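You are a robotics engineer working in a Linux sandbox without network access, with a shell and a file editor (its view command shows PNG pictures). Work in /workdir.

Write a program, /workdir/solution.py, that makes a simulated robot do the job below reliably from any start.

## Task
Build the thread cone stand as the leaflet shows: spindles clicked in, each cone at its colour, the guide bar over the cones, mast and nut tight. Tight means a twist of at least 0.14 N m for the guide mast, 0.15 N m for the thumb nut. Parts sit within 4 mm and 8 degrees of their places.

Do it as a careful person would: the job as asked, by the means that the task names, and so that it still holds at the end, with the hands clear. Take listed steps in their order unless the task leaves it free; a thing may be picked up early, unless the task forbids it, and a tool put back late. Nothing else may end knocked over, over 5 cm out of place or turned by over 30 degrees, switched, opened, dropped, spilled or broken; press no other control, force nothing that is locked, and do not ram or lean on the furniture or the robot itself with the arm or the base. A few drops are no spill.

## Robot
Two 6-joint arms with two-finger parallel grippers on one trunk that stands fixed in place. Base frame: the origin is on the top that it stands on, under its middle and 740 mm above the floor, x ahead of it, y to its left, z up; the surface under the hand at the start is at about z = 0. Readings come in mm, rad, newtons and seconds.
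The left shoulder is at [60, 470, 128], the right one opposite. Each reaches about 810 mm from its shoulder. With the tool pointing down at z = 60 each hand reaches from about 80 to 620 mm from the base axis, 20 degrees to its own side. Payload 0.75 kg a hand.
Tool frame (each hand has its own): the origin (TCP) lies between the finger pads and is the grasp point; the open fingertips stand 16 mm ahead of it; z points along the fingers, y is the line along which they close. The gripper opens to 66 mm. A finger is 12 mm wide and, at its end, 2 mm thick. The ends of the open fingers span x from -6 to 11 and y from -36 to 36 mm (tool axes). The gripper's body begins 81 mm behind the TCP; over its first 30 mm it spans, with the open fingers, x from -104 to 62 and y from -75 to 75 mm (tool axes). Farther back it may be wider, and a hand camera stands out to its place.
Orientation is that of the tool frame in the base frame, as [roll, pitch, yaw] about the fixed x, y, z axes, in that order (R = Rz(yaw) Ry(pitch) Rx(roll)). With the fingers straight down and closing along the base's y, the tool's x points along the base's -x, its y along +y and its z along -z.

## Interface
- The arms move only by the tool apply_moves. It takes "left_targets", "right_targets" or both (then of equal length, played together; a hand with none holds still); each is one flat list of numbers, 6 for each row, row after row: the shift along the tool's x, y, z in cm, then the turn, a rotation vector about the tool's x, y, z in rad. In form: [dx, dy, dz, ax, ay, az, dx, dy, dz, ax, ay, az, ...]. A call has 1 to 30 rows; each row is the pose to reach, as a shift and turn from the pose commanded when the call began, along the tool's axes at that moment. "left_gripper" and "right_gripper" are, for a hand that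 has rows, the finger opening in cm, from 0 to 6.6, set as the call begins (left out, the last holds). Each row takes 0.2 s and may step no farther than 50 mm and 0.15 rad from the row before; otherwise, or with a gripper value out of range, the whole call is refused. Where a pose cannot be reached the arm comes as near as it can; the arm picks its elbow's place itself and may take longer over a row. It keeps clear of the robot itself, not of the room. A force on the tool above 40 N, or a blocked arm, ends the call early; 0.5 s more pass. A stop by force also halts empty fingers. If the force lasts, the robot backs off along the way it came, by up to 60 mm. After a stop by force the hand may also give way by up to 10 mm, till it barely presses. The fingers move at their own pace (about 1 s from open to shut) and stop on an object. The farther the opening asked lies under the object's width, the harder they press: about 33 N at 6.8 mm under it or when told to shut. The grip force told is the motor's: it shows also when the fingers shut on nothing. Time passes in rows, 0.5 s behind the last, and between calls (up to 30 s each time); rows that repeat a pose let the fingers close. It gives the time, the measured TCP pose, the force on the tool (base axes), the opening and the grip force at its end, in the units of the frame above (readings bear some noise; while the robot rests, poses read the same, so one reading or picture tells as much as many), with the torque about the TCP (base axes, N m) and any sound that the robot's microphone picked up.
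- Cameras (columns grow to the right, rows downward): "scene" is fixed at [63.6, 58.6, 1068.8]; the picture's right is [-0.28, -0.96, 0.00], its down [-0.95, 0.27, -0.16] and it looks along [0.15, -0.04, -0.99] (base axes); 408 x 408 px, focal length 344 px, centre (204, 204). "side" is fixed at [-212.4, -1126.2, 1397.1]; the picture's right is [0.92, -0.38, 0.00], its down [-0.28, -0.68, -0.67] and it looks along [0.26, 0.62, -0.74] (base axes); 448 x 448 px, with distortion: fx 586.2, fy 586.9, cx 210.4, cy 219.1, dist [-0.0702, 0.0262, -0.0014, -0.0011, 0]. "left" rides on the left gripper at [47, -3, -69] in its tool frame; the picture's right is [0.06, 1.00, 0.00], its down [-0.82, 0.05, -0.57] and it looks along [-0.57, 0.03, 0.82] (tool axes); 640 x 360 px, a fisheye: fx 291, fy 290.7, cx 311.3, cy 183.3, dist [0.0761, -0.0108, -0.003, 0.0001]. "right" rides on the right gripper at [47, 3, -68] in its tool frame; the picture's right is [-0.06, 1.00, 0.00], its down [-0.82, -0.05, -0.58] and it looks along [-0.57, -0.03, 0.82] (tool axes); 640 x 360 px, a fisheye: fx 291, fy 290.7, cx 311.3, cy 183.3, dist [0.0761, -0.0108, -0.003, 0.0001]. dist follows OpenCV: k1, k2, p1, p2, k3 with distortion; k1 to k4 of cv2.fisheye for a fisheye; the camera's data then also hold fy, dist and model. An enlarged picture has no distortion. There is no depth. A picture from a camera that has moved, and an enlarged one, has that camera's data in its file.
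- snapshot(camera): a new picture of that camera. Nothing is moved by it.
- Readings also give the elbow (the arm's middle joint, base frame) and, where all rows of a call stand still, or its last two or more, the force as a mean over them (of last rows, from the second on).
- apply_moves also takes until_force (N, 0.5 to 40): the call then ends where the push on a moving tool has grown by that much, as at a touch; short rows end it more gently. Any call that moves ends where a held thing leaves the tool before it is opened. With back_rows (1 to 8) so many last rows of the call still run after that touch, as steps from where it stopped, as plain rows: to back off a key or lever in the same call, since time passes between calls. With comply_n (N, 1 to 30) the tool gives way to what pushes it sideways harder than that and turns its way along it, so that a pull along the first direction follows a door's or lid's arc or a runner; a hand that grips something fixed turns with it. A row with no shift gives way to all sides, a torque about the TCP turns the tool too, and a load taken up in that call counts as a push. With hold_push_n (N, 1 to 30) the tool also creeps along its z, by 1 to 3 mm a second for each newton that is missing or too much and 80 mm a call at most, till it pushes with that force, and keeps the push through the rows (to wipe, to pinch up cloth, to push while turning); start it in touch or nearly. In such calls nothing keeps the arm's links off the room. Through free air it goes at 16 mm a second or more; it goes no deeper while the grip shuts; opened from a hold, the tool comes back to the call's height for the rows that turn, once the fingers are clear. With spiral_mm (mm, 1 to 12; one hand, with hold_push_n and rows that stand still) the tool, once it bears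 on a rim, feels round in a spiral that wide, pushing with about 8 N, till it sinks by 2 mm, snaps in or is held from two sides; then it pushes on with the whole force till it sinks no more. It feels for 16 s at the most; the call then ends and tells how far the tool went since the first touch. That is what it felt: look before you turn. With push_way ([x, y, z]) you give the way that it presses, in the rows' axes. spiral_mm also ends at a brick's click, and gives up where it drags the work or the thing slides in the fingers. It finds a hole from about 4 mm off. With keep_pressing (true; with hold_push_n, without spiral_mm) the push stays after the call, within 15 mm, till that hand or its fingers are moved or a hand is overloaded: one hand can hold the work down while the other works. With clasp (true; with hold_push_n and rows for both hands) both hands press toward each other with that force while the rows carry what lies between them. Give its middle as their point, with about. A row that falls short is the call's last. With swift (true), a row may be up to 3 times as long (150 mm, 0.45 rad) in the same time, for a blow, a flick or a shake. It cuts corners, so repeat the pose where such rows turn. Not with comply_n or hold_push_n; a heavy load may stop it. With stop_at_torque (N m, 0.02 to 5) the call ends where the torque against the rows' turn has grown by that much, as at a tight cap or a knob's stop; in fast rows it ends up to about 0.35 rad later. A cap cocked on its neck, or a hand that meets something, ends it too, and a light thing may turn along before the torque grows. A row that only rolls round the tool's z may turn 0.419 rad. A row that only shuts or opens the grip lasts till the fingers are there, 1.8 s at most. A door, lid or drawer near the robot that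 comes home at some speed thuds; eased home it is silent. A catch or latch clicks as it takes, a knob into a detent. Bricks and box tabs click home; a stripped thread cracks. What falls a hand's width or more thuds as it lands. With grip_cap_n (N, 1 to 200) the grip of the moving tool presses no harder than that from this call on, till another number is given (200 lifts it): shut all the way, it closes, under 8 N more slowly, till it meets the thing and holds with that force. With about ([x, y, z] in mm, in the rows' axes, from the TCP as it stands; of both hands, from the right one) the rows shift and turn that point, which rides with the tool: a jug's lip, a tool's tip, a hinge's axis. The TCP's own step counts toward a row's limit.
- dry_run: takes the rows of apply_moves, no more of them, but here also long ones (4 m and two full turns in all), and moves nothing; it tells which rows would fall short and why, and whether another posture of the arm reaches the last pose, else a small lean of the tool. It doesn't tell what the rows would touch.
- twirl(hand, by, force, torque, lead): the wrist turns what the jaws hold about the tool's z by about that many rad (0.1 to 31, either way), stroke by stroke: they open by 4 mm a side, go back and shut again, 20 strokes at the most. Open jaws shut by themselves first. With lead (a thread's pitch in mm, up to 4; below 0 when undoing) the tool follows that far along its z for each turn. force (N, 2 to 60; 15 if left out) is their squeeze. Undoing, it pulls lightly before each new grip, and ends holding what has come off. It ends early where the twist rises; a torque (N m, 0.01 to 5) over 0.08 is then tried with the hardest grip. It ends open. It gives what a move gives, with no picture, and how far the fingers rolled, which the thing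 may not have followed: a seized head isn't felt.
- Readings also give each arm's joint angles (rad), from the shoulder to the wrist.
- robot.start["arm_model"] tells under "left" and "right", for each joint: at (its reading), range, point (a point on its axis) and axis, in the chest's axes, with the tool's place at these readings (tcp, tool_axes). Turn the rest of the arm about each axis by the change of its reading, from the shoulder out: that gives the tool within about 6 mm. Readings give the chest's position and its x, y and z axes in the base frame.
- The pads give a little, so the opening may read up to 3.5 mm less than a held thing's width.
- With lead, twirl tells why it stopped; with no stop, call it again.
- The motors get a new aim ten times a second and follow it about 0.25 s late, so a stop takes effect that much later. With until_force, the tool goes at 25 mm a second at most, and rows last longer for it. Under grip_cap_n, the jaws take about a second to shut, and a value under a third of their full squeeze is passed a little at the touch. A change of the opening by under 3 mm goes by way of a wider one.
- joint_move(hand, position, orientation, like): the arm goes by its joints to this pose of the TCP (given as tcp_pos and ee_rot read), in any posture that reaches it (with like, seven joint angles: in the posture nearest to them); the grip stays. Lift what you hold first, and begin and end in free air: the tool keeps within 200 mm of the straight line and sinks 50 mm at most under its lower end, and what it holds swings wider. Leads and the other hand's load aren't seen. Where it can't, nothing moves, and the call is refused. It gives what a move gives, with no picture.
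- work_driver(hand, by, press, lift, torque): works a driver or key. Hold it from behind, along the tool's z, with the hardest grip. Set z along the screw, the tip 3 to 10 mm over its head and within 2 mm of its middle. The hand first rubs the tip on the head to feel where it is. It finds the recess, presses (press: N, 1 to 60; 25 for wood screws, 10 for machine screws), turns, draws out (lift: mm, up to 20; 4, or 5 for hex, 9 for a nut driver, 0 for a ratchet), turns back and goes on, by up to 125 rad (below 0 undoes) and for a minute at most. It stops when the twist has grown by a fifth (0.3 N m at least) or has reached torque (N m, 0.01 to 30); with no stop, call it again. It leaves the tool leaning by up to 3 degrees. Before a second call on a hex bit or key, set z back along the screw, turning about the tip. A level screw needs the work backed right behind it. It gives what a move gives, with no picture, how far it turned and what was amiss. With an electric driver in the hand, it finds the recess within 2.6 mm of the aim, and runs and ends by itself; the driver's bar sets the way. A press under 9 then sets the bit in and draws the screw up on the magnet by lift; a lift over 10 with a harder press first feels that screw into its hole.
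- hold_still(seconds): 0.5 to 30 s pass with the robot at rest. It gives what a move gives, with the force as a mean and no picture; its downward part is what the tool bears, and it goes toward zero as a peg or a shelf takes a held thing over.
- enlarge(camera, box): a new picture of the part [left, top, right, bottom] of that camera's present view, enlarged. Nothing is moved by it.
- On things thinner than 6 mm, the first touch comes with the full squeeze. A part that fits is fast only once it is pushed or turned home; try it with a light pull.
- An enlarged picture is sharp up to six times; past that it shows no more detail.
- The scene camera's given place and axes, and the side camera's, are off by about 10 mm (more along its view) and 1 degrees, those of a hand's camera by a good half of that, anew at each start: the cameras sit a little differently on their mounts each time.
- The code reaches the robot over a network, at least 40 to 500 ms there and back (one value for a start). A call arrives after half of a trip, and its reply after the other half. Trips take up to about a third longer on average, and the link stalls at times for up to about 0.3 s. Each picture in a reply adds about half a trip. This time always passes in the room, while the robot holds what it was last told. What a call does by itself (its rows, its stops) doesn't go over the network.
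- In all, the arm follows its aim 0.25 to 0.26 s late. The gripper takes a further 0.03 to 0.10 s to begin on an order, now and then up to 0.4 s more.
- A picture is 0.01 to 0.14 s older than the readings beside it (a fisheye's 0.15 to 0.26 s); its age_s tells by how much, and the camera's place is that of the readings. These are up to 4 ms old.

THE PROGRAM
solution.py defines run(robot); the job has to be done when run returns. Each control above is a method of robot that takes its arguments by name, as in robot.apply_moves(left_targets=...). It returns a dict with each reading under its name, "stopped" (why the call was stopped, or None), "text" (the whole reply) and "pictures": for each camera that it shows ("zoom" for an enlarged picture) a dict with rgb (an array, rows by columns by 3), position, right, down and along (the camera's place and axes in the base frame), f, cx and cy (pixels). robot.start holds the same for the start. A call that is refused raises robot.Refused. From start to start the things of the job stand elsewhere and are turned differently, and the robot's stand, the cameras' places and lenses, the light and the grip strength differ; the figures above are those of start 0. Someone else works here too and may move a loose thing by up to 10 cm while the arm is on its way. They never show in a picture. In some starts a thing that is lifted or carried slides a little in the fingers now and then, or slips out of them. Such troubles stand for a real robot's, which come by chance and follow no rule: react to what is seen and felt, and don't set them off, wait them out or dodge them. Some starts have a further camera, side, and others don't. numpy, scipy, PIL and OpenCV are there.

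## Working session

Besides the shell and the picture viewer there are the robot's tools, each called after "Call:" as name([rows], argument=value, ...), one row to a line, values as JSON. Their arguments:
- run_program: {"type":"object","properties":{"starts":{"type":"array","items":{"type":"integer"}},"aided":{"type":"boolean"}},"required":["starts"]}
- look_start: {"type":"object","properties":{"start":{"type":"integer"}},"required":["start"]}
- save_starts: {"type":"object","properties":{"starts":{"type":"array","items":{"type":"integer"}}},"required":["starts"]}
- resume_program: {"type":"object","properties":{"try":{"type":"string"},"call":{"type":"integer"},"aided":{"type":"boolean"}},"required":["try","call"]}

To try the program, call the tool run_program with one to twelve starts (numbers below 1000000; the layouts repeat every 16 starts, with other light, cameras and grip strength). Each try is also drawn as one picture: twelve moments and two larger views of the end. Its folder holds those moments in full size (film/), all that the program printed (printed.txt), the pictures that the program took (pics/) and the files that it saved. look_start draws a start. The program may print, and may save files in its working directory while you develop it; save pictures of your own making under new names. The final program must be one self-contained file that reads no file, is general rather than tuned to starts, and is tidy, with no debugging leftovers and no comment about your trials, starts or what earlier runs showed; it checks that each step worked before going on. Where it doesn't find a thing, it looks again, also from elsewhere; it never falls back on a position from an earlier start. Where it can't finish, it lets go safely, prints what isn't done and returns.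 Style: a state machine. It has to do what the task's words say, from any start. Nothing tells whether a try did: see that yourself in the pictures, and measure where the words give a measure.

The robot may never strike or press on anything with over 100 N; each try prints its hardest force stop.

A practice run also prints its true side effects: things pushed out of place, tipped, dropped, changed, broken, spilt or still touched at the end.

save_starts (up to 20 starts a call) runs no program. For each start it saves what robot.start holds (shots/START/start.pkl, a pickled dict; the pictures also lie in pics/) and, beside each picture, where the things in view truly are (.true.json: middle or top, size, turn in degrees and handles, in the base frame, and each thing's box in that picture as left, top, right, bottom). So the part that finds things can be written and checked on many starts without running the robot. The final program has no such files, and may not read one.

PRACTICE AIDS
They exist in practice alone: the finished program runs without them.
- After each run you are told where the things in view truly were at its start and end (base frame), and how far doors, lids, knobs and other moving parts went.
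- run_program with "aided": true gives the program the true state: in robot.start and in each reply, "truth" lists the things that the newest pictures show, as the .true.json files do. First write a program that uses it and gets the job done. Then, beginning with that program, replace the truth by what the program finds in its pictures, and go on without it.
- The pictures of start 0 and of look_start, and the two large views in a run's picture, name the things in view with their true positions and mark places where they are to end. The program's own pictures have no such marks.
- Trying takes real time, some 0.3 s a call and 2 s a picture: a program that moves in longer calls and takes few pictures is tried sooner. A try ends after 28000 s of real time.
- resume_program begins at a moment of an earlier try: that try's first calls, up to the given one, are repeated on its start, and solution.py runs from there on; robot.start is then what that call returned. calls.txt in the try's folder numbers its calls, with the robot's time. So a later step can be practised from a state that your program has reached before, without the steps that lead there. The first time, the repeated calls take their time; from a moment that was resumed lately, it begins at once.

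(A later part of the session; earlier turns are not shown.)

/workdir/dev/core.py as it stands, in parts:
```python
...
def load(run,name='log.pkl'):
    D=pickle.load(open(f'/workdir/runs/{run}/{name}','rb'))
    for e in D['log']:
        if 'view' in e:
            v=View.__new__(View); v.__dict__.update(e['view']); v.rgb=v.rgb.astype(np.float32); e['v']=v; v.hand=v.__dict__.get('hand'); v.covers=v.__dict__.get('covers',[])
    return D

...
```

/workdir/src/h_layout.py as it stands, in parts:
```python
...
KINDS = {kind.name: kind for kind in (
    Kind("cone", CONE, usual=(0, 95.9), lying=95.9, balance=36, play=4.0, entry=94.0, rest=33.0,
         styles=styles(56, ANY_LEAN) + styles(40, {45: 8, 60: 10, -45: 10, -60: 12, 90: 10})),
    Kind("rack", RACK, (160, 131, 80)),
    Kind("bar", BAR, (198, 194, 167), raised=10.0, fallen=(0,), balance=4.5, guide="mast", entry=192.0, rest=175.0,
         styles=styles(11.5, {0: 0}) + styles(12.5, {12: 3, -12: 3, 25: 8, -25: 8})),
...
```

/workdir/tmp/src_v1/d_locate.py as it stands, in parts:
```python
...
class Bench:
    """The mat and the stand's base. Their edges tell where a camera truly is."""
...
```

Call:
run_program(starts=[44,45,46,47,48,49,50,54,55,58])

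```text
start 44: the program ran to its end; ended at 1143 s after 546 calls; force stops 0; side effects: none; picture: runs/027_start44/film.png
truly, at the start (base frame, mm): cone adapter middle [170.0, 271.0, 26.0], turned -95.0 degrees; cone adapter middle [171.0, -71.0, 26.0], turned 94.0 degrees; cone adapter middle [239.0, 306.0, 26.0], turned -3.0 degrees; cone adapter middle [45.0, 314.0, 17.0], turned -6.0 degrees; overlocker cone middle [202.0, -550.0, 20.0], turned 5.0 degrees; overlocker cone middle [315.0, -472.0, 50.0], turned -132.0 degrees; overlocker cone middle [173.0, -337.0, 50.0], turned -170.0 degrees; overlocker cone middle [334.0, -334.0, 50.0], turned -32.0 degrees; thread guide bar middle [405.0, -100.0, 24.0], turned -90.0 degrees; steel spindle middle [210.0, 262.0, 53.0], turned -90.0 degrees; steel spindle middle [210.0, 217.0, 53.0], turned -90.0 degrees; steel spindle middle [210.0, 172.0, 53.0], turned -90.0 degrees; steel spindle middle [210.0, 127.0, 53.0], turned -90.0 degrees; guide mast middle [390.0, 100.0, 93.0], turned -90.0 degrees; thumb nut middle [431.0, -262.0, 17.0], turned 159.0 degrees; red top middle [426.0, 418.0, 32.0], its own corners (two of the hem, then the upper outer ends) [[430.0, 339.0, 1.0], [422.0, 411.0, 1.0], [524.0, 467.0, 1.0], [349.0, 363.0, 1.0]], the middle of its top edge [448.0, 502.0, 5.0], 21% lying open
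truly, at the end (base frame, mm): cone adapter middle [271.0, -41.0, 42.0], turned -1.0 degrees; cone adapter middle [270.0, -208.0, 42.0], turned 74.0 degrees; cone adapter middle [270.0, 28.0, 42.0], turned 156.0 degrees; cone adapter middle [-52.0, 301.0, 17.0], turned -6.0 degrees; overlocker cone middle [202.0, -550.0, 20.0], turned 5.0 degrees; overlocker cone middle [315.0, -472.0, 50.0], turned -132.0 degrees; overlocker cone middle [173.0, -337.0, 50.0], turned -170.0 degrees; overlocker cone middle [334.0, -334.0, 50.0], turned -32.0 degrees; thread guide bar middle [405.0, -100.0, 24.0], turned -90.0 degrees; steel spindle middle [270.0, 27.0, 53.0], turned -99.0 degrees; steel spindle middle [270.0, -41.0, 53.0], turned 150.0 degrees; steel spindle middle [270.0, -141.0, 53.0], turned 11.0 degrees; guide mast middle [270.0, -91.0, 109.0], turned -111.0 degrees; thumb nut middle [431.0, -262.0, 17.0], turned 159.0 degrees; red top middle [426.0, 418.0, 32.0], its own corners (two of the hem, then the upper outer ends) [[430.0, 339.0, 1.0], [422.0, 411.0, 1.0], [524.0, 467.0, 1.0], [349.0, 363.0, 1.0]], the middle of its top edge [448.0, 502.0, 5.0], 21% lying open
pick: the adapter is not where it was
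pick: the adapter is not where it was
choose: no part for the adapter at -50 mm is to be found
choose: no part for the adapter at -50 mm is to be found
choose: no part for the adapter at -50 mm is to be found
Not done: adapter at -50 mm, amber cone at +50 mm, red cone at -50 mm, cream cone at +118 mm, black cone at -118 mm, bar, nut, bar in line over the cones
calls 546 real 1247 done 8 troubles 5

start 45: the program ran to its end; ended at 1444 s after 779 calls; force stops 0; side effects: none; picture: runs/027_start45/film.png
truly, at the start (base frame, mm): cone adapter middle [389.0, 262.0, 26.0], turned -157.0 degrees; cone adapter middle [447.0, 171.0, 26.0], turned 54.0 degrees; cone adapter middle [159.0, 14.0, 26.0], turned 159.0 degrees; cone adapter middle [258.0, 356.0, 17.0], turned 23.0 degrees; overlocker cone middle [195.0, -457.0, 50.0], turned -135.0 degrees; overlocker cone middle [327.0, -402.0, 50.0], turned 116.0 degrees; overlocker cone middle [191.0, -338.0, 50.0], turned 151.0 degrees; overlocker cone middle [313.0, -290.0, 50.0], turned 155.0 degrees; thread guide bar middle [405.0, -100.0, 24.0], turned -90.0 degrees; steel spindle middle [210.0, 262.0, 53.0], turned -90.0 degrees; steel spindle middle [210.0, 217.0, 53.0], turned -90.0 degrees; steel spindle middle [210.0, 172.0, 53.0], turned -90.0 degrees; steel spindle middle [210.0, 127.0, 53.0], turned -90.0 degrees; guide mast middle [390.0, 100.0, 93.0], turned -90.0 degrees; thumb nut middle [445.0, -245.0, 17.0], turned 177.0 degrees; cone stand base middle [270.0, -90.0, 23.0], turned -90.0 degrees
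truly, at the end (base frame, mm): cone adapter middle [269.0, -42.0, 42.0], turned 5.0 degrees; cone adapter middle [268.0, 26.0, 42.0], turned 26.0 degrees; cone adapter middle [269.0, -211.0, 42.0], turned -129.0 degrees; cone adapter middle [269.0, -142.0, 42.0], turned 42.0 degrees; overlocker cone middle [86.0, -16.0, 20.0], turned -165.0 degrees; overlocker cone middle [268.0, -43.0, 74.0], turned 74.0 degrees; overlocker cone middle [270.0, -143.0, 74.0], turned -173.0 degrees; overlocker cone middle [268.0, -211.0, 74.0], turned -174.0 degrees; thread guide bar middle [405.0, -100.0, 24.0], turned -90.0 degrees; steel spindle middle [268.0, 26.0, 53.0], turned -99.0 degrees; steel spindle middle [269.0, -42.0, 53.0], turned 140.0 degrees; steel spindle middle [269.0, -142.0, 53.0], turned -30.0 degrees; steel spindle middle [269.0, -210.0, 53.0], turned 14.0 degrees; guide mast middle [269.0, -92.0, 109.0], turned -112.0 degrees; thumb nut middle [445.0, -245.0, 17.0], turned 177.0 degrees; red top middle [426.0, 418.0, 32.0], its own corners (two of the hem, then the upper outer ends) [[430.0, 339.0, 1.0], [422.0, 411.0, 1.0], [524.0, 467.0, 1.0], [349.0, 363.0, 1.0]], the middle of its top edge [448.0, 502.0, 5.0], 21% lying open
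pick: the red cone has shifted
pick: the fingers did not close on the cream cone
pick: the fingers did not close on the red cone
pick: the fingers did not close on the black cone
place: the right arm was stopped: stopped in row 5 (right hand): the held thing left the tool; the commanded pose is now the measured one
choose: no hand can bring the cream cone to its seat
choose: no hand can bring the cream cone to its seat
choose: no hand can bring the cream cone to its seat
choose: no hand can bring the cream cone to its seat
choose: no hand can bring the cream cone to its seat
choose: no hand can bring the cream cone to its seat
choose: no hand can bring the cream cone to its seat
choose: no hand can bring the cream cone to its seat
choose: no hand can bring the cream cone to its seat
choose: no hand can bring the cream cone to its seat
choose: no hand can bring the cream cone to its seat
choose: no hand can bring the cream cone to its seat
choose: no hand can bring the cream cone to its seat
choose: no hand can bring the cream cone to its seat
choose: no hand can bring the cream cone to its seat
choose: no hand can bring the cream cone to its seat
Not done: cream cone at +118 mm, bar, nut, bar in line over the cones
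calls 779 real 1520 done 12 troubles 21

start 46: the program ran to its end; ended at 1329 s after 659 calls; force stops 0; side effects: none; picture: runs/027_start46/film.png
truly, at the start (base frame, mm): cone adapter middle [311.0, 191.0, 26.0], turned -6.0 degrees; cone adapter middle [459.0, 240.0, 26.0], turned 171.0 degrees; cone adapter middle [325.0, 342.0, 26.0], turned 41.0 degrees; cone adapter middle [188.0, 60.0, 21.0], turned 36.0 degrees; overlocker cone middle [148.0, -307.0, 20.0], turned 63.0 degrees; overlocker cone middle [377.0, -364.0, 50.0], turned 149.0 degrees; overlocker cone middle [279.0, -280.0, 50.0], turned -90.0 degrees; overlocker cone middle [350.0, -265.0, 50.0], turned -90.0 degrees; thread guide bar middle [455.0, -50.0, 24.0], turned -90.0 degrees; steel spindle middle [260.0, 312.0, 53.0], turned -90.0 degrees; steel spindle middle [260.0, 267.0, 53.0], turned -90.0 degrees; steel spindle middle [260.0, 222.0, 53.0], turned -90.0 degrees; steel spindle middle [260.0, 177.0, 53.0], turned -90.0 degrees; guide mast middle [440.0, 150.0, 93.0], turned -90.0 degrees; thumb nut middle [498.0, -164.0, 17.0], turned 92.0 degrees; cone stand base middle [320.0, -40.0, 23.0], turned -90.0 degrees
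truly, at the end (base frame, mm): cone adapter middle [319.0, -91.0, 42.0], turned 112.0 degrees; cone adapter middle [320.0, 77.0, 42.0], turned 140.0 degrees; cone adapter middle [320.0, 9.0, 42.0], turned 159.0 degrees; cone adapter middle [320.0, -159.0, 42.0], turned -96.0 degrees; overlocker cone middle [319.0, 78.0, 74.0], turned -23.0 degrees; overlocker cone middle [321.0, 8.0, 74.0], turned -34.0 degrees; overlocker cone middle [320.0, -92.0, 74.0], turned -53.0 degrees; overlocker cone middle [320.0, -159.0, 74.0], turned -71.0 degrees; thread guide bar middle [320.0, -40.0, 180.0], turned -90.0 degrees; steel spindle middle [320.0, 9.0, 53.0], turned -30.0 degrees; steel spindle middle [320.0, 77.0, 53.0], turned -91.0 degrees; steel spindle middle [319.0, -91.0, 53.0], turned 2.0 degrees; steel spindle middle [319.0, -159.0, 53.0], turned 12.0 degrees; guide mast middle [320.0, -41.0, 109.0], turned -111.0 degrees; thumb nut middle [320.0, -41.0, 192.0], turned 136.0 degrees; red top middle [476.0, 468.0, 32.0], its own corners (two of the hem, then the upper outer ends) [[480.0, 389.0, 1.0], [472.0, 461.0, 1.0], [574.0, 517.0, 1.0], [399.0, 413.0, 1.0]], the middle of its top edge [498.0, 552.0, 5.0], 21% lying open
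pick: the amber cone is not where it was
The stand is built.
calls 659 real 1432 done 15 troubles 1

start 47: the program ran to its end; ended at 1214 s after 648 calls; force stops 0; side effects: none; picture: runs/027_start47/film.png
truly, at the start (base frame, mm): cone adapter middle [192.0, 288.0, 22.0], turned 99.0 degrees; cone adapter middle [120.0, -1.0, 17.0], turned -103.0 degrees; cone adapter middle [372.0, 286.0, 26.0], turned 134.0 degrees; cone adapter middle [305.0, 176.0, 26.0], turned 122.0 degrees; overlocker cone middle [300.0, -353.0, 50.0], turned -76.0 degrees; overlocker cone middle [373.0, -415.0, 50.0], turned -75.0 degrees; overlocker cone middle [135.0, -325.0, 20.0], turned 74.0 degrees; overlocker cone middle [350.0, -265.0, 50.0], turned -90.0 degrees; thread guide bar middle [455.0, -50.0, 24.0], turned -90.0 degrees; steel spindle middle [260.0, 312.0, 53.0], turned -90.0 degrees; steel spindle middle [260.0, 267.0, 53.0], turned -90.0 degrees; steel spindle middle [260.0, 222.0, 53.0], turned -90.0 degrees; steel spindle middle [260.0, 177.0, 53.0], turned -90.0 degrees; guide mast middle [440.0, 150.0, 93.0], turned -90.0 degrees; thumb nut middle [465.0, -224.0, 17.0], turned 38.0 degrees; cone stand base middle [320.0, -40.0, 23.0], turned -90.0 degrees
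truly, at the end (base frame, mm): cone adapter middle [320.0, -90.0, 42.0], turned -80.0 degrees; cone adapter middle [320.0, -159.0, 42.0], turned 57.0 degrees; cone adapter middle [320.0, 9.0, 42.0], turned -107.0 degrees; cone adapter middle [320.0, 78.0, 42.0], turned -118.0 degrees; overlocker cone middle [319.0, 78.0, 74.0], turned -137.0 degrees; overlocker cone middle [321.0, 9.0, 74.0], turned 165.0 degrees; overlocker cone middle [135.0, -325.0, 20.0], turned 74.0 degrees; overlocker cone middle [320.0, -159.0, 74.0], turned -80.0 degrees; thread guide bar middle [455.0, -50.0, 24.0], turned -90.0 degrees; steel spindle middle [320.0, 77.0, 53.0], turned -111.0 degrees; steel spindle middle [320.0, -91.0, 53.0], turned 48.0 degrees; steel spindle middle [320.0, 9.0, 53.0], turned 141.0 degrees; steel spindle middle [320.0, -159.0, 53.0], turned -15.0 degrees; guide mast middle [320.0, -41.0, 109.0], turned -120.0 degrees; thumb nut middle [465.0, -224.0, 17.0], turned 38.0 degrees; red top middle [476.0, 468.0, 32.0], its own corners (two of the hem, then the upper outer ends) [[480.0, 389.0, 1.0], [472.0, 461.0, 1.0], [574.0, 517.0, 1.0], [399.0, 413.0, 1.0]], the middle of its top edge [498.0, 552.0, 5.0], 21% lying open
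choose: no hand can bring the red cone to its seat
choose: no hand can bring the red cone to its seat
choose: no hand can bring the red cone to its seat
choose: no hand can bring the red cone to its seat
choose: no hand can bring the red cone to its seat
choose: no hand can bring the red cone to its seat
choose: no hand can bring the red cone to its seat
choose: no hand can bring the red cone to its seat
choose: no hand can bring the red cone to its seat
choose: no hand can bring the red cone to its seat
choose: no hand can bring the red cone to its seat
choose: no hand can bring the red cone to its seat
choose: no hand can bring the red cone to its seat
choose: no hand can bring the red cone to its seat
choose: no hand can bring the red cone to its seat
choose: no hand can bring the red cone to its seat
Not done: red cone at -50 mm, bar, nut, bar in line over the cones
calls 648 real 1290 done 12 troubles 16

start 48: the program ran to its end; ended at 904 s after 404 calls; force stops 0; side effects: none; picture: runs/027_start48/film.png
truly, at the start (base frame, mm): cone adapter middle [305.0, 151.0, 26.0], turned 113.0 degrees; cone adapter middle [479.0, 200.0, 26.0], turned 55.0 degrees; cone adapter middle [194.0, 151.0, 23.0], turned -73.0 degrees; cone adapter middle [480.0, 276.0, 26.0], turned -177.0 degrees; overlocker cone middle [204.0, -475.0, 41.0], turned -105.0 degrees; overlocker cone middle [368.0, -411.0, 50.0], turned -38.0 degrees; overlocker cone middle [229.0, -263.0, 50.0], turned 46.0 degrees; overlocker cone middle [342.0, -282.0, 50.0], turned -151.0 degrees; thread guide bar middle [455.0, -50.0, 24.0], turned -90.0 degrees; steel spindle middle [260.0, 312.0, 53.0], turned -90.0 degrees; steel spindle middle [260.0, 267.0, 53.0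], turned -90.0 degrees; steel spindle middle [260.0, 222.0, 53.0], turned -90.0 degrees; steel spindle middle [260.0, 177.0, 53.0], turned -90.0 degrees; guide mast middle [440.0, 150.0, 93.0], turned -90.0 degrees; thumb nut middle [454.0, -215.0, 17.0], turned 178.0 degrees; cone stand base middle [320.0, -40.0, 23.0], turned -90.0 degrees
truly, at the end (base frame, mm): cone adapter middle [305.0, 151.0, 26.0], turned 113.0 degrees; cone adapter middle [479.0, 200.0, 26.0], turned 55.0 degrees; cone adapter middle [194.0, 151.0, 23.0], turned -73.0 degrees; cone adapter middle [480.0, 276.0, 26.0], turned -177.0 degrees; overlocker cone middle [204.0, -475.0, 41.0], turned -105.0 degrees; overlocker cone middle [368.0, -411.0, 50.0], turned -38.0 degrees; overlocker cone middle [229.0, -263.0, 50.0], turned 46.0 degrees; overlocker cone middle [342.0, -282.0, 50.0], turned -151.0 degrees; thread guide bar middle [455.0, -50.0, 24.0], turned -90.0 degrees; steel spindle middle [260.0, 312.0, 53.0], turned -90.0 degrees; steel spindle middle [260.0, 267.0, 53.0], turned -90.0 degrees; steel spindle middle [260.0, 222.0, 53.0], turned -90.0 degrees; steel spindle middle [260.0, 177.0, 53.0], turned -90.0 degrees; guide mast middle [440.0, 150.0, 93.0], turned -90.0 degrees; thumb nut middle [454.0, -215.0, 17.0], turned 178.0 degrees; red top middle [476.0, 468.0, 32.0], its own corners (two of the hem, then the upper outer ends) [[480.0, 389.0, 1.0], [472.0, 461.0, 1.0], [574.0, 517.0, 1.0], [399.0, 413.0, 1.0]], the middle of its top edge [498.0, 552.0, 5.0], 21% lying open
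calibrate: the left camera does not find the base
calibrate: the left camera does not find the base
calibrate: the left camera does not find the base
calibrate: the left camera does not find the base
calibrate: the left camera does not find the base
calibrate: the left camera does not find the base
calibrate: the left camera does not find the base
calibrate: the left camera does not find the base
calibrate: the left camera does not find the base
calibrate: the left camera does not find the base
calibrate: the left camera does not find the base
calibrate: the left camera does not find the base
calibrate: the left camera does not find the base
calibrate: the left camera does not find the base
calibrate: the left camera does not find the base
calibrate: the left camera does not find the base
Not done: mast, spindle at -118 mm, spindle at -50 mm, spindle at +50 mm, spindle at +118 mm, adapter at -118 mm, adapter at -50 mm, adapter at +50 mm, adapter at +118 mm, amber cone at +50 mm, red cone at -50 mm, cream cone at +118 mm, black cone at -118 mm, bar, nut, bar in line over the cones
calls 404 real 779 done 0 troubles 16

start 49: the program ran to its end; ended at 1207 s after 721 calls; force stops 1, the hardest at 40 N; side effects: none; picture: runs/027_start49/film.png
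truly, at the start (base frame, mm): cone adapter middle [329.0, 151.0, 26.0], turned -122.0 degrees; cone adapter middle [94.0, 267.0, 17.0], turned -29.0 degrees; cone adapter middle [142.0, 177.0, 22.0], turned 160.0 degrees; cone adapter middle [145.0, 99.0, 23.0], turned 43.0 degrees; overlocker cone middle [189.0, -406.0, 50.0], turned -180.0 degrees; overlocker cone middle [318.0, -405.0, 50.0], turned -89.0 degrees; overlocker cone middle [87.0, -243.0, 20.0], turned -90.0 degrees; overlocker cone middle [300.0, -265.0, 50.0], turned -90.0 degrees; thread guide bar middle [405.0, -50.0, 24.0], turned -90.0 degrees; steel spindle middle [210.0, 312.0, 53.0], turned -90.0 degrees; steel spindle middle [210.0, 267.0, 53.0], turned -90.0 degrees; steel spindle middle [210.0, 222.0, 53.0], turned -90.0 degrees; steel spindle middle [210.0, 177.0, 53.0], turned -90.0 degrees; guide mast middle [390.0, 150.0, 93.0], turned -90.0 degrees; thumb nut middle [396.0, -215.0, 17.0], turned 175.0 degrees; cone stand base middle [270.0, -40.0, 23.0], turned -90.0 degrees
truly, at the end (base frame, mm): cone adapter middle [271.0, 78.0, 42.0], turned -146.0 degrees; cone adapter middle [270.0, 9.0, 42.0], turned 163.0 degrees; cone adapter middle [269.0, -90.0, 42.0], turned -159.0 degrees; cone adapter middle [270.0, -159.0, 42.0], turned 56.0 degrees; overlocker cone middle [11.0, 81.0, 20.0], turned 7.0 degrees; overlocker cone middle [270.0, 9.0, 74.0], turned -178.0 degrees; overlocker cone middle [268.0, -90.0, 74.0], turned -136.0 degrees; overlocker cone middle [269.0, -160.0, 74.0], turned -79.0 degrees; thread guide bar middle [405.0, -50.0, 24.0], turned -90.0 degrees; steel spindle middle [270.0, 10.0, 53.0], turned -109.0 degrees; steel spindle middle [270.0, 78.0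, 53.0], turned -92.0 degrees; steel spindle middle [270.0, -90.0, 53.0], turned -10.0 degrees; steel spindle middle [270.0, -158.0, 53.0], turned -22.0 degrees; guide mast middle [270.0, -40.0, 109.0], turned -109.0 degrees; thumb nut middle [396.0, -215.0, 17.0], turned 175.0 degrees; red top middle [426.0, 468.0, 32.0], its own corners (two of the hem, then the upper outer ends) [[430.0, 389.0, 1.0], [422.0, 461.0, 1.0], [524.0, 517.0, 1.0], [349.0, 413.0, 1.0]], the middle of its top edge [448.0, 552.0, 5.0], 21% lying open
place: the right arm cannot reach there
place: the cream cone cannot be placed as it is held
place: the right arm was stopped: stopped in row 27 (right hand): the force on the tool passed its limit at 40 N (the readings are from after the stop); the commanded pose is now the measured one
inspect: the cream cone does not sit right
choose: no hand can bring the cream cone to its seat
choose: no hand can bring the cream cone to its seat
choose: no hand can bring the cream cone to its seat
choose: no hand can bring the cream cone to its seat
choose: no hand can bring the cream cone to its seat
choose: no hand can bring the cream cone to its seat
choose: no hand can bring the cream cone to its seat
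choose: no hand can bring the cream cone to its seat
choose: no hand can bring the cream cone to its seat
choose: no hand can bring the cream cone to its seat
choose: no hand can bring the cream cone to its seat
choose: no hand can bring the cream cone to its seat
choose: no hand can bring the cream cone to its seat
choose: no hand can bring the cream cone to its seat
choose: no hand can bring the cream cone to its seat
choose: no hand can bring the cream cone to its seat
Not done: cream cone at +118 mm, bar, nut, bar in line over the cones
calls 721 real 1369 done 12 troubles 20

start 50: the program ran to its end; ended at 1326 s after 680 calls; force stops 0; side effects: none; picture: runs/027_start50/film.png
truly, at the start (base frame, mm): cone adapter middle [468.0, 258.0, 22.0], turned -104.0 degrees; cone adapter middle [80.0, -35.0, 17.0], turned 159.0 degrees; cone adapter middle [335.0, 208.0, 26.0], turned 63.0 degrees; cone adapter middle [405.0, 300.0, 26.0], turned -5.0 degrees; overlocker cone middle [192.0, -336.0, 50.0], turned 144.0 degrees; overlocker cone middle [334.0, -486.0, 20.0], turned -9.0 degrees; overlocker cone middle [181.0, -247.0, 50.0], turned 28.0 degrees; overlocker cone middle [289.0, -288.0, 50.0], turned 17.0 degrees; thread guide bar middle [405.0, -50.0, 24.0], turned -90.0 degrees; steel spindle middle [210.0, 312.0, 53.0], turned -90.0 degrees; steel spindle middle [210.0, 267.0, 53.0], turned -90.0 degrees; steel spindle middle [210.0, 222.0, 53.0], turned -90.0 degrees; steel spindle middle [210.0, 177.0, 53.0], turned -90.0 degrees; guide mast middle [390.0, 150.0, 93.0], turned -90.0 degrees; thumb nut middle [423.0, -228.0, 17.0], turned -112.0 degrees; red top middle [426.0, 468.0, 32.0], its own corners (two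 of the hem, then the upper outer ends) [[430.0, 389.0, 1.0], [422.0, 461.0, 1.0], [524.0, 517.0, 1.0], [349.0, 413.0, 1.0]], the middle of its top edge [448.0, 552.0, 5.0], 21% lying open
truly, at the end (base frame, mm): cone adapter middle [270.0, -91.0, 42.0], turned -94.0 degrees; cone adapter middle [270.0, -158.0, 42.0], turned 169.0 degrees; cone adapter middle [271.0, 9.0, 42.0], turned -158.0 degrees; cone adapter middle [270.0, 77.0, 42.0], turned -45.0 degrees; overlocker cone middle [270.0, 77.0, 74.0], turned 174.0 degrees; overlocker cone middle [272.0, 9.0, 74.0], turned 136.0 degrees; overlocker cone middle [271.0, -92.0, 74.0], turned 28.0 degrees; overlocker cone middle [271.0, -159.0, 74.0], turned 37.0 degrees; thread guide bar middle [271.0, -40.0, 180.0], turned -90.0 degrees; steel spindle middle [270.0, 77.0, 53.0], turned -100.0 degrees; steel spindle middle [270.0, -91.0, 53.0], turned -130.0 degrees; steel spindle middle [270.0, 9.0, 53.0], turned 171.0 degrees; steel spindle middle [270.0, -159.0, 53.0], turned -22.0 degrees; guide mast middle [270.0, -41.0, 109.0], turned -109.0 degrees; thumb nut middle [270.0, -41.0, 192.0], turned 61.0 degrees; red top middle [426.0, 468.0, 32.0], its own corners (two of the hem, then the upper outer ends) [[430.0, 389.0, 1.0], [422.0, 461.0, 1.0], [524.0, 517.0, 1.0], [349.0, 413.0, 1.0]], the middle of its top edge [448.0, 552.0, 5.0], 21% lying open
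The stand is built.
calls 680 real 1447 done 15 troubles 0

start 54: the program ran to its end; ended at 1475 s after 738 calls; force stops 0; side effects: none; picture: runs/027_start54/film.png
truly, at the start (base frame, mm): cone adapter middle [167.0, 355.0, 17.0], turned -158.0 degrees; cone adapter middle [165.0, 79.0, 26.0], turned -28.0 degrees; cone adapter middle [143.0, 189.0, 22.0], turned 134.0 degrees; cone adapter middle [145.0, 281.0, 23.0], turned -157.0 degrees; overlocker cone middle [54.0, -326.0, 41.0], turned -141.0 degrees; overlocker cone middle [270.0, -458.0, 50.0], turned 59.0 degrees; overlocker cone middle [208.0, -329.0, 50.0], turned -175.0 degrees; overlocker cone middle [300.0, -315.0, 50.0], turned -90.0 degrees; thread guide bar middle [405.0, -100.0, 24.0], turned -90.0 degrees; steel spindle middle [210.0, 262.0, 53.0], turned -90.0 degrees; steel spindle middle [210.0, 217.0, 53.0], turned -90.0 degrees; steel spindle middle [210.0, 172.0, 53.0], turned -90.0 degrees; steel spindle middle [210.0, 127.0, 53.0], turned -90.0 degrees; guide mast middle [390.0, 100.0, 93.0], turned -90.0 degrees; thumb nut middle [411.0, -264.0, 17.0], turned -169.0 degrees; cone stand base middle [270.0, -90.0, 23.0], turned -90.0 degrees
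truly, at the end (base frame, mm): cone adapter middle [270.0, -41.0, 42.0], turned -18.0 degrees; cone adapter middle [270.0, -209.0, 42.0], turned -59.0 degrees; cone adapter middle [270.0, 28.0, 42.0], turned -94.0 degrees; cone adapter middle [269.0, -140.0, 42.0], turned 112.0 degrees; overlocker cone middle [270.0, 28.0, 74.0], turned 69.0 degrees; overlocker cone middle [270.0, -41.0, 74.0], turned 9.0 degrees; overlocker cone middle [269.0, -141.0, 74.0], turned -164.0 degrees; overlocker cone middle [270.0, -210.0, 74.0], turned -80.0 degrees; thread guide bar middle [270.0, -90.0, 180.0], turned 89.0 degrees; steel spindle middle [270.0, 28.0, 53.0], turned -101.0 degrees; steel spindle middle [270.0, -40.0, 53.0], turned 151.0 degrees; steel spindle middle [270.0, -208.0, 53.0], turned -1.0 degrees; guide mast middle [270.0, -90.0, 109.0], turned -119.0 degrees; thumb nut middle [270.0, -90.0, 192.0], turned 25.0 degrees; red top middle [426.0, 418.0, 32.0], its own corners (two of the hem, then the upper outer ends) [[430.0, 339.0, 1.0], [422.0, 411.0, 1.0], [524.0, 467.0, 1.0], [349.0, 363.0, 1.0]], the middle of its top edge [448.0, 502.0, 5.0], 21% lying open
The stand is built.
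calls 738 real 1586 done 15 troubles 0

start 55: the program ran to its end; ended at 1526 s after 849 calls; force stops 2, the hardest at 44 N; side effects: none; picture: runs/027_start55/film.png
truly, at the start (base frame, mm): cone adapter middle [292.0, 320.0, 23.0], turned 26.0 degrees; cone adapter middle [142.0, 141.0, 22.0], turned -36.0 degrees; cone adapter middle [130.0, 351.0, 17.0], turned 77.0 degrees; cone adapter middle [157.0, 82.0, 26.0], turned 68.0 degrees; overlocker cone middle [195.0, -445.0, 50.0], turned -80.0 degrees; overlocker cone middle [277.0, -422.0, 50.0], turned -108.0 degrees; overlocker cone middle [215.0, -315.0, 50.0], turned -90.0 degrees; overlocker cone middle [300.0, -315.0, 50.0], turned -90.0 degrees; thread guide bar middle [405.0, -100.0, 24.0], turned -90.0 degrees; steel spindle middle [210.0, 262.0, 53.0], turned -90.0 degrees; steel spindle middle [210.0, 217.0, 53.0], turned -90.0 degrees; steel spindle middle [210.0, 172.0, 53.0], turned -90.0 degrees; steel spindle middle [210.0, 127.0, 53.0], turned -90.0 degrees; guide mast middle [390.0, 100.0, 93.0], turned -90.0 degrees; thumb nut middle [434.0, -288.0, 17.0], turned -177.0 degrees; red top middle [426.0, 418.0, 32.0], its own corners (two of the hem, then the upper outer ends) [[430.0, 339.0, 1.0], [422.0, 411.0, 1.0], [524.0, 467.0, 1.0], [349.0, 363.0, 1.0]], the middle of its top edge [448.0, 502.0, 5.0], 21% lying open
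truly, at the end (base frame, mm): cone adapter middle [270.0, -142.0, 42.0], turned 91.0 degrees; cone adapter middle [271.0, 26.0, 42.0], turned 86.0 degrees; cone adapter middle [270.0, -41.0, 42.0], turned -135.0 degrees; cone adapter middle [269.0, -209.0, 42.0], turned 60.0 degrees; overlocker cone middle [270.0, 26.0, 74.0], turned 108.0 degrees; overlocker cone middle [269.0, -42.0, 74.0], turned -179.0 degrees; overlocker cone middle [270.0, -143.0, 74.0], turned -71.0 degrees; overlocker cone middle [268.0, -209.0, 74.0], turned -54.0 degrees; thread guide bar middle [271.0, -91.0, 180.0], turned -90.0 degrees; steel spindle middle [270.0, 27.0, 53.0], turned -100.0 degrees; steel spindle middle [270.0, -41.0, 53.0], turned 150.0 degrees; steel spindle middle [270.0, -141.0, 53.0], turned -30.0 degrees; guide mast middle [270.0, -91.0, 109.0], turned -111.0 degrees; thumb nut middle [270.0, -91.0, 192.0], turned -125.0 degrees; red top middle [426.0, 418.0, 32.0], its own corners (two of the hem, then the upper outer ends) [[430.0, 339.0, 1.0], [422.0, 411.0, 1.0], [524.0, 467.0, 1.0], [349.0, 363.0, 1.0]], the middle of its top edge [448.0, 502.0, 5.0], 21% lying open
pick: the right arm was stopped: stopped in row 1 (right hand): the force on the tool passed its limit at 44 N (the readings are from after the stop); the commanded pose is now the measured one
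place: the right arm was stopped: stopped in row 8 (right hand): the force on the tool passed its limit at 40 N (the readings are from after the stop); the commanded pose is now the measured one
inspect: the black cone does not sit right
inspect: the bar does not sit right
The stand is built.
calls 849 real 1753 done 15 troubles 4

start 58: the program ran to its end; ended at 1343 s after 642 calls; force stops 0; side effects: none; picture: runs/027_start58/film.png
truly, at the start (base frame, mm): cone adapter middle [360.0, 287.0, 26.0], turned 116.0 degrees; cone adapter middle [316.0, 116.0, 26.0], turned 86.0 degrees; cone adapter middle [161.0, 198.0, 26.0], turned -61.0 degrees; cone adapter middle [161.0, 295.0, 26.0], turned -136.0 degrees; overlocker cone middle [200.0, -441.0, 50.0], turned -104.0 degrees; overlocker cone middle [286.0, -469.0, 50.0], turned -56.0 degrees; overlocker cone middle [178.0, -310.0, 50.0], turned 171.0 degrees; overlocker cone middle [315.0, -296.0, 50.0], turned 149.0 degrees; thread guide bar middle [405.0, -100.0, 24.0], turned -90.0 degrees; steel spindle middle [210.0, 262.0, 53.0], turned -90.0 degrees; steel spindle middle [210.0, 217.0, 53.0], turned -90.0 degrees; steel spindle middle [210.0, 172.0, 53.0], turned -90.0 degrees; steel spindle middle [210.0, 127.0, 53.0], turned -90.0 degrees; guide mast middle [390.0, 100.0, 93.0], turned -90.0 degrees; thumb nut middle [362.0, -233.0, 17.0], turned -70.0 degrees; cone stand base middle [270.0, -90.0, 23.0], turned -90.0 degrees
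truly, at the end (base frame, mm): cone adapter middle [271.0, 27.0, 42.0], turned -20.0 degrees; cone adapter middle [270.0, -209.0, 42.0], turned -175.0 degrees; cone adapter middle [270.0, -141.0, 42.0], turned 29.0 degrees; cone adapter middle [271.0, -41.0, 42.0], turned 3.0 degrees; overlocker cone middle [272.0, 27.0, 74.0], turned -164.0 degrees; overlocker cone middle [271.0, -41.0, 74.0], turned -107.0 degrees; overlocker cone middle [270.0, -142.0, 74.0], turned -169.0 degrees; overlocker cone middle [271.0, -210.0, 74.0], turned 168.0 degrees; thread guide bar middle [271.0, -90.0, 180.0], turned 90.0 degrees; steel spindle middle [270.0, 27.0, 53.0], turned -110.0 degrees; steel spindle middle [270.0, -41.0, 53.0], turned 162.0 degrees; steel spindle middle [270.0, -141.0, 53.0], turned 11.0 degrees; steel spindle middle [270.0, -209.0, 53.0], turned 12.0 degrees; guide mast middle [270.0, -91.0, 109.0], turned -120.0 degrees; thumb nut middle [270.0, -91.0, 192.0], turned 123.0 degrees; red top middle [426.0, 418.0, 32.0], its own corners (two of the hem, then the upper outer ends) [[430.0, 339.0, 1.0], [422.0, 411.0, 1.0], [524.0, 467.0, 1.0], [349.0, 363.0, 1.0]], the middle of its top edge [448.0, 502.0, 5.0], 21% lying open
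The stand is built.
calls 642 real 1494 done 15 troubles 0
```

```bash
cd /workdir; head -22 runs/027_start48/notes.txt | cut -c1-200; cd dev; OMP_NUM_THREADS=1 N=3 S=640 python vw.py 027_start48 14-32
```

```text
[0] BEGIN t=0 real 0 
[4] SURVEY t=15 real 7 
[13]   look (75, 0) [ 8.1 -1.2  0.1] [ 0.1  0.4 -0. ] sd 15.0 base [320. -56.] -0.00
[13]   look (76, 609) [-1.1 -4.4 -2.8] [ 0.2 -0.2  0.1] sd 15.0 base [321.4 -56. ] 0.01
[13]   stock 18s lost | cream cone:[ 204.4 -480.6  0. ],0 amber cone:[ 366.3 -414.2  9.9],0 red cone:[ 226.3 -268.5  9. ],0 black cone:[ 339.9 -285.6  7.9],1 rack:[250.2 239.  9.7],0 bar:[447.8 -53.4 
[13] CALIBRATE t=15 real 84 
[15]   look (0, 0) [0. 0. 0.] [0. 0. 0.] sd 5.0 base [314.1 -44.8] 0.73
[17]   look (0, 0) [0. 0. 0.] [0. 0. 0.] sd 5.0 base [314.1 -44.8] 0.73
[19]   look (0, 0) [0. 0. 0.] [0. 0. 0.] sd 5.0 base [314.1 -44.8] 0.73
[21]   look (0, 0) [0. 0. 0.] [0. 0. 0.] sd 5.0 base [314.1 -44.8] 0.73
[23]   look (0, 0) [0. 0. 0.] [0. 0. 0.] sd 5.0 base [314.1 -44.8] 0.73
[25]   look (0, 0) [0. 0. 0.] [0. 0. 0.] sd 5.0 base [314.1 -44.8] 0.73
[25] TROUBLE the left camera does not find the base
[25] RECOVER t=74 real 142 
[27] SURVEY t=79 real 144 
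[38]   look (75, 611) [ 0.  -0.2 -0. ] [0. 0. 0.] sd 1.5 base [314.1 -44.8] 0.73
[38]     try cream cone 0.81 [ 204.4 -480.6    0.3] 0
[38]     try amber cone 0.80 [ 366.  -414.1   10.9] 0
[38]     try red cone 0.81 [ 226.3 -268.5    9. ] 0
[38]     try black cone 0.58 [ 340.2 -285.5    7. ] 1
[38]     try rack 0.71 [250.  238.7  10.5] 1
[38]     try bar 0.53 [447.5 -53.5  21.6] 0
```

View /workdir/tmp/a.png

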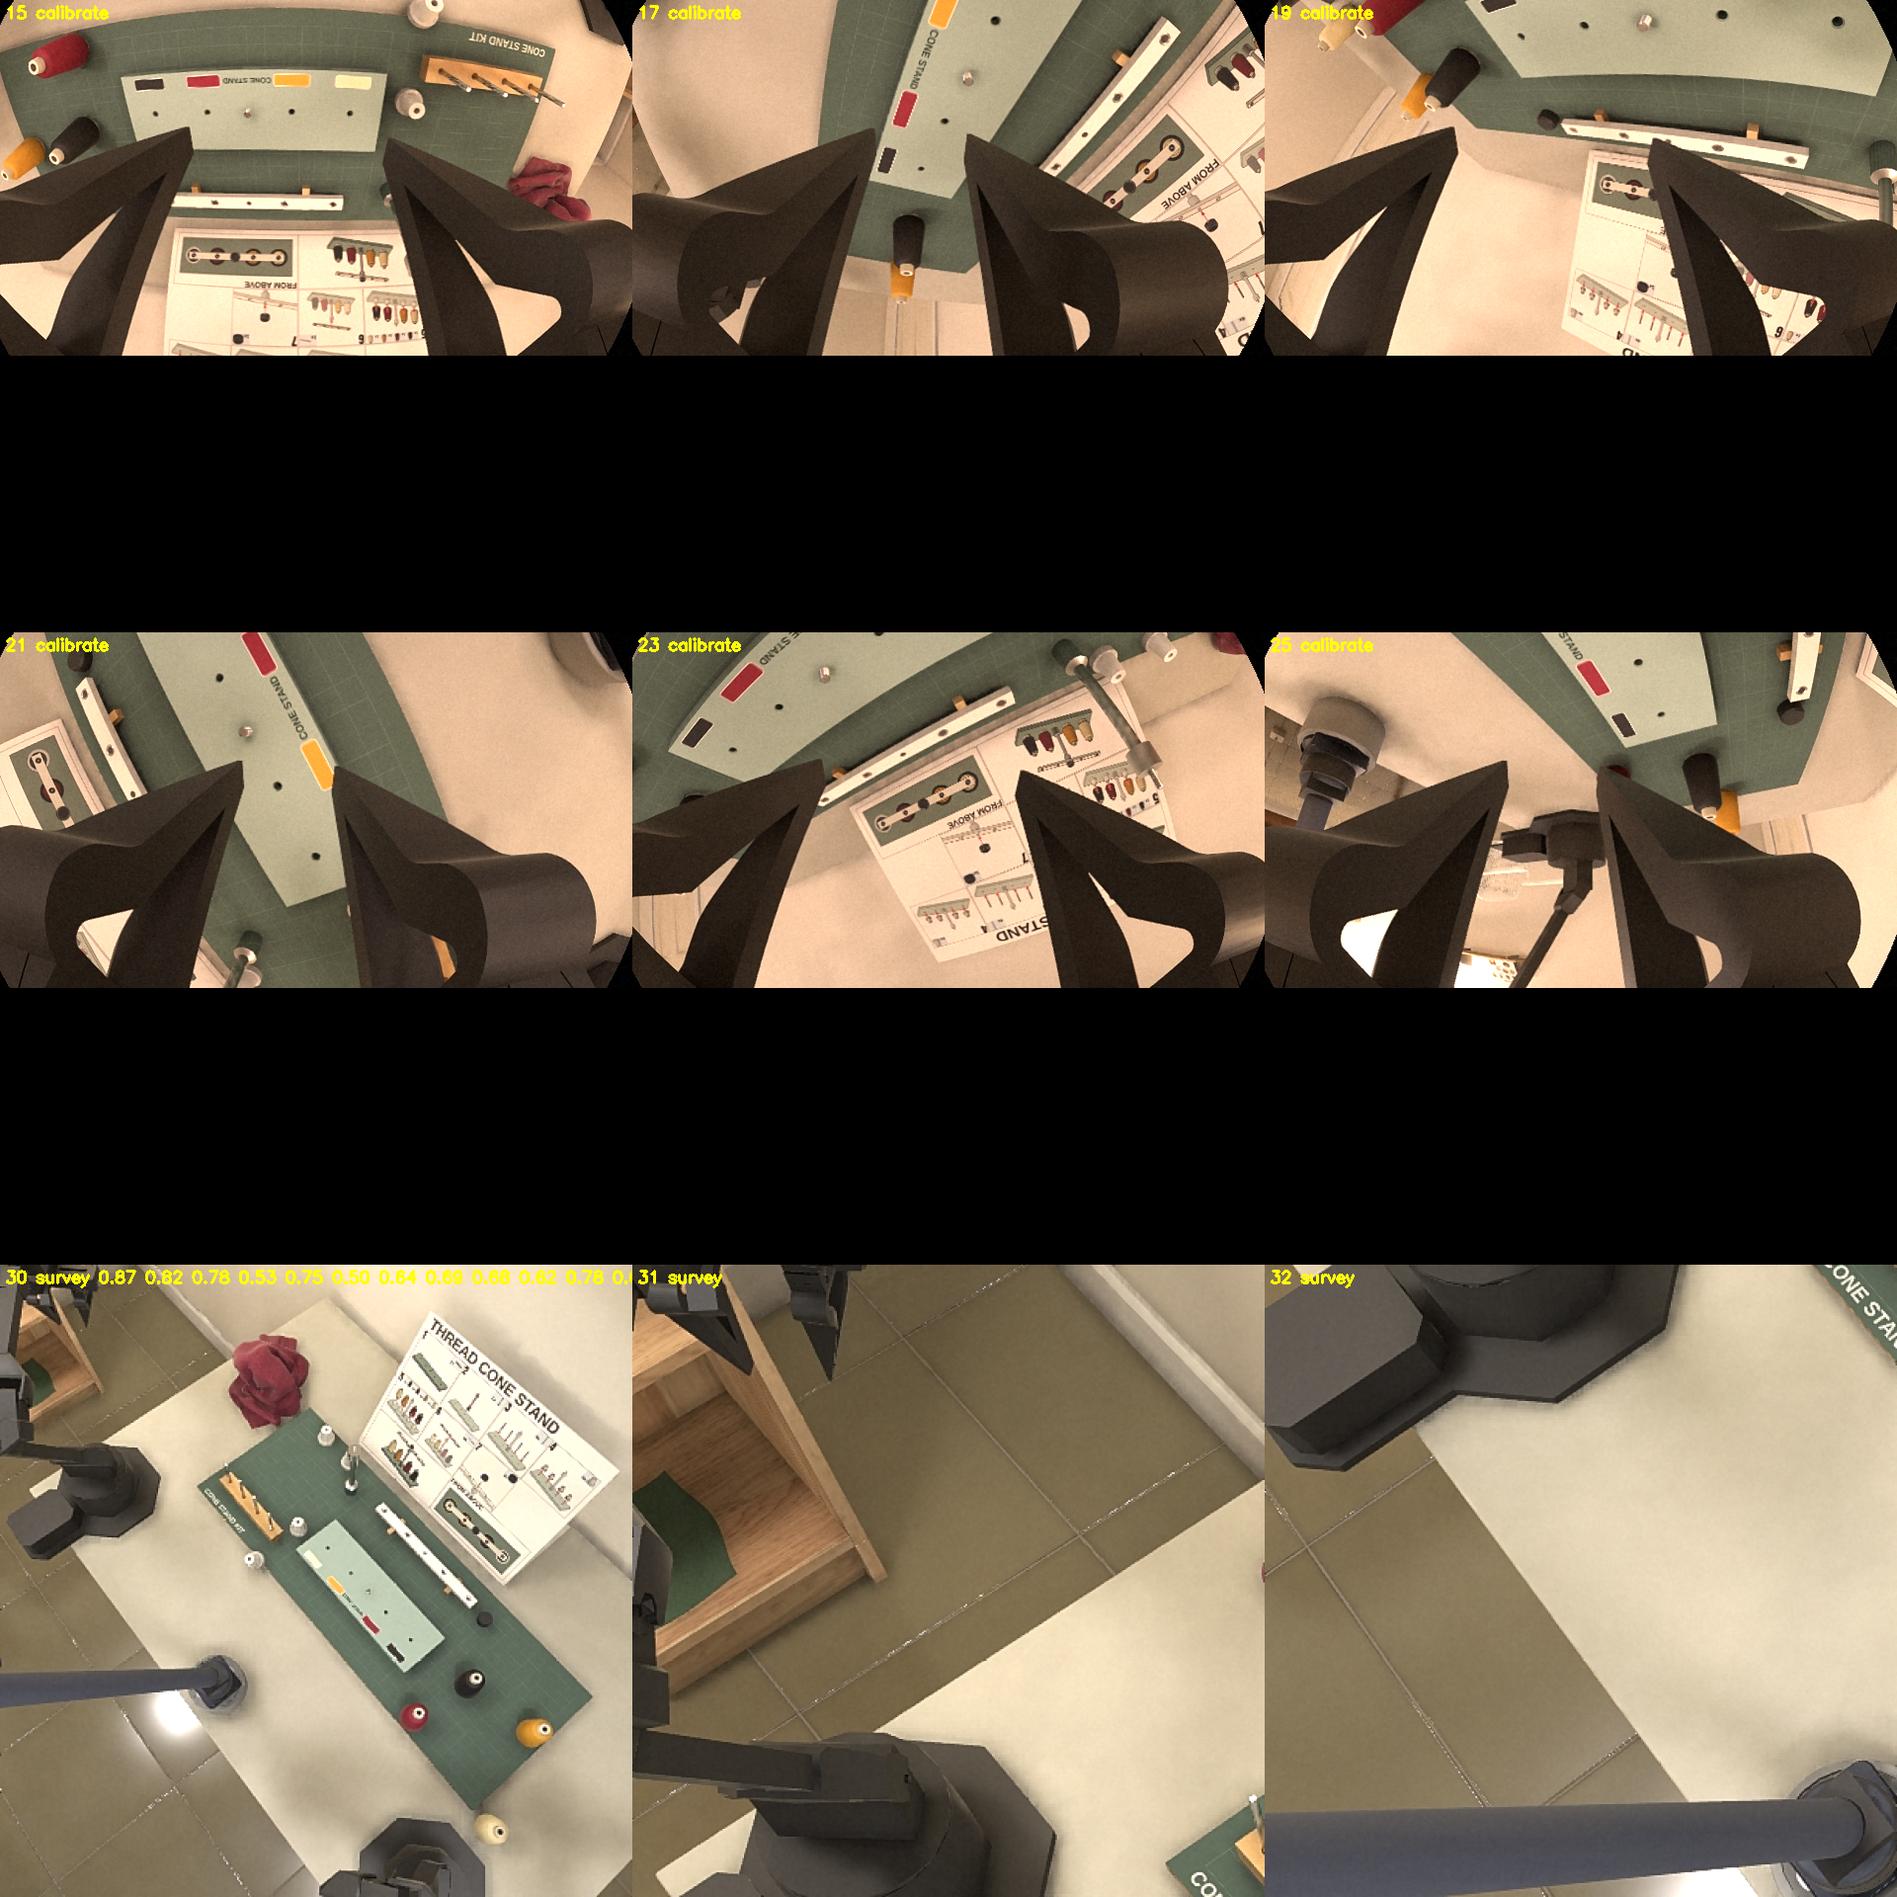

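```bash
cd /workdir; cat > dev/ck.py <<'E'
from core import *
import os
class FakeRobot:
    Refused=Exception
def ck(run,n):
    d=glob.glob(f'/workdir/runs/{run}*')[0]
    with open(f'{d}/ck_{n}.pkl','rb') as f:
        n,state,readings=pickle.load(f); G=globals()
        class U(pickle.Unpickler):
            def persistent_load(s,k):
                return tuple(x.astype(np.float32) for x in pickle.load(open(d+f'/bg_{k[4:]}.pkl','rb'))) if k.startswith('@bg:') else FakeRobot() if k=='@robot' else None if k=='@none' else readings if k=='@readings' else Bench().pictures if k=='@pictures' else KINDS[k[6:]] if k.startswith('@kind:') else G[k]
        return U(f).load()
def cks(run): return sorted(int(f.split('_')[-1][:-4]) for f in glob.glob(f'/workdir/runs/{run}*/ck_*.pkl'))
def before(run,n): return ck(run,max(k for k in cks(run) if k<=n))
E
s() { grep -v "  look\|    try\|CHOOSE\|CALIBRATE\|RECOVER" runs/$1/notes.txt | awk -F'[][]' -v a=$2 -v b=$3 '$2>=a && $2<=b' | cut -c1-${4:-210}; }; declare -f s > tmp/s.sh; grep -n "PICK.*cone\|TROUBLE" runs/027_start45/notes.txt | head -16 | cut -c1-150;  s 027_start45 380 500
```

```text
228:[382] PICK t=839 real 882 right amber cone -> amber cone at +50 mm h=56 lean=15
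244:[404] PICK t=884 real 922 right red cone -> red cone at -50 mm h=56 lean=15
247:[407] TROUBLE the red cone has shifted
262:[422] PICK t=905 real 953 right cream cone -> cream cone at +118 mm h=56 lean=15
267:[432] TROUBLE the fingers did not close on the cream cone
280:[447] PICK t=952 real 995 right red cone -> red cone at -50 mm h=56 lean=15
285:[457] TROUBLE the fingers did not close on the red cone
298:[472] PICK t=1006 real 1032 right black cone -> black cone at -118 mm h=56 lean=15
303:[482] TROUBLE the fingers did not close on the black cone
316:[497] PICK t=1059 real 1082 right cream cone -> cream cone at +118 mm h=56 lean=15
328:[525] TROUBLE the right arm was stopped: stopped in row 5 (right hand): the held thing left the tool; the commanded pose is now the measured one
345:[542] PICK t=1145 real 1174 right red cone -> red cone at -50 mm h=56 lean=15
361:[573] PICK t=1211 real 1230 right black cone -> black cone at -118 mm h=56 lean=15
377:[596] TROUBLE no hand can bring the cream cone to its seat
388:[611] TROUBLE no hand can bring the cream cone to its seat
399:[623] TROUBLE no hand can bring the cream cone to its seat
[380] INSPECT t=839 real 874 
[382]   fit ADAPTER 0.83 moved [ 0.6  0.2 -0. ] [ 1.8 -0.7  0. ] at [  0.  -49.7  24.9] [-0.2  0. ] sd [0.1, 0.04, 0.12]
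[382] PICK t=839 real 882 right amber cone -> amber cone at +50 mm h=56 lean=15
[385]   fit CONE 0.86 moved [ 1.1 -0.7 -0.8] [-0.5 -1.  -0. ] at [  57.5 -310.6    9.6] [-0.5 -0. ] sd [0.08, 0.05, 0.14]
[389]   settle  gl56.7,-311.4,71.3 st56.6,-311.4,70.7 st56.8,-311.3,70.9 
[390]   shut 37.8 23.5
[392]   fit CONE 0.74 moved [-0.2  0.7 -0.5] [0.4 0.2 0. ] at [  57.1 -310.4   39.2] [-0.3 -0.1] sd [0.09, 0.06, 0.1]
[392] PLACE t=861 real 896 
[395]   fit CONE 0.74 moved [ 0.2 -0.3  0.1] [-0.2 -0.1 -0. ] at [  0.2  50.9 115.8] [-0.4  0. ] sd [0.07, 0.09, 0.1]
[398]   feed True gl0.2,50.4,99.4 si-0.4,49.7,86.7(F1) 
[400]   lower  si-0.4,49.7,86.7(F1) gl-0.0,50.1,33.6 si0.3,50.0,33.2(F14) 
[400] LET_GO t=880 real 912 
[402] INSPECT t=884 real 915 
[404]   fit CONE 0.83 moved [ 0.  -0.2 -0.2] [ 0.8 -0.7  0. ] at [ 0.3 49.9 33. ] [-0.1  0.4] sd [0.06, 0.08, 0.13]
[404] PICK t=884 real 922 right red cone -> red cone at -50 mm h=56 lean=15
[407]   fit CONE 0.40 moved [-1.6 -7.   0.4] [ 5.7  2.  -0. ] at [ -80.7 -254.5    8.5] [ 2.  -5.1] sd [0.13, 0.08, 0.2]
[407] TROUBLE the red cone has shifted
[409] SURVEY t=900 real 933 
[422]   stock 3s lost | red cone:[ 260.4 -389.4  8.6],1
[422] PICK t=905 real 953 right cream cone -> cream cone at +118 mm h=56 lean=15
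[425]   fit CONE 0.77 moved [-0.1 -1.1 -1. ] [-0.3 -0.2  0. ] at [ -74.9 -366.6    8.6] [0. 0.] sd [0.07, 0.07, 0.15]
[431]   settle  gl-72.2,-361.3,93.8 si-72.1,-361.3,93.6(F1) si-72.2,-361.4,93.5(F1) si-72.1,-361.7,93.5(F1) si-72.3,-361.9,93.4(F1) 
[432]   shut 12.4 24.0
[432] TROUBLE the fingers did not close on the cream cone
[434] SURVEY t=947 real 977 
[447]   stock 1s lost |
[447] PICK t=952 real 995 right red cone -> red cone at -50 mm h=56 lean=15
[450]   fit CONE 0.74 moved [ 0.3  1.6 -0.1] [ 0.6 -0.   0. ] at [  -0.4 -284.6    8.5] [-0.2  0. ] sd [0.33, 0.11, 0.2]
[456]   settle  gl7.4,-279.3,119.8 si4.5,-280.4,103.8(F3) si4.5,-280.6,103.1(F0) si4.1,-280.8,103.1(F-1) si4.2,-281.1,103.1(F-0) 
[457]   shut 13.5 24.0
[457] TROUBLE the fingers did not close on the red cone
[459] SURVEY t=1000 real 1015 
[472]   stock 1s lost |
[472] PICK t=1006 real 1032 right black cone -> black cone at -118 mm h=56 lean=15
[475]   fit CONE 0.62 moved [-2.1  0.7 -0.1] [ 0.3  2.1 -0. ] at [  42.3 -198.4    8.2] [0.8 0.2] sd [0.35, 0.16, 0.22]
[481]   settle  gl48.2,-193.8,121.4 si47.4,-196.2,109.5(F2) si47.2,-196.2,108.2(F0) si47.4,-196.1,108.3(F0) si47.3,-196.1,108.3(F-1) 
[482]   shut 0.0 18.1
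[482] TROUBLE the fingers did not close on the black cone
[484] SURVEY t=1054 real 1058 
[497]   stock 1s lost |
[497] PICK t=1059 real 1082 right cream cone -> cream cone at +118 mm h=56 lean=15
[500]   fit CONE 0.80 moved [-0.3 -0.9  0.3] [-0.1  0.1 -0. ] at [ -75.2 -367.4    8.8] [0.1 0.1] sd [0.07, 0.06, 0.17]
```

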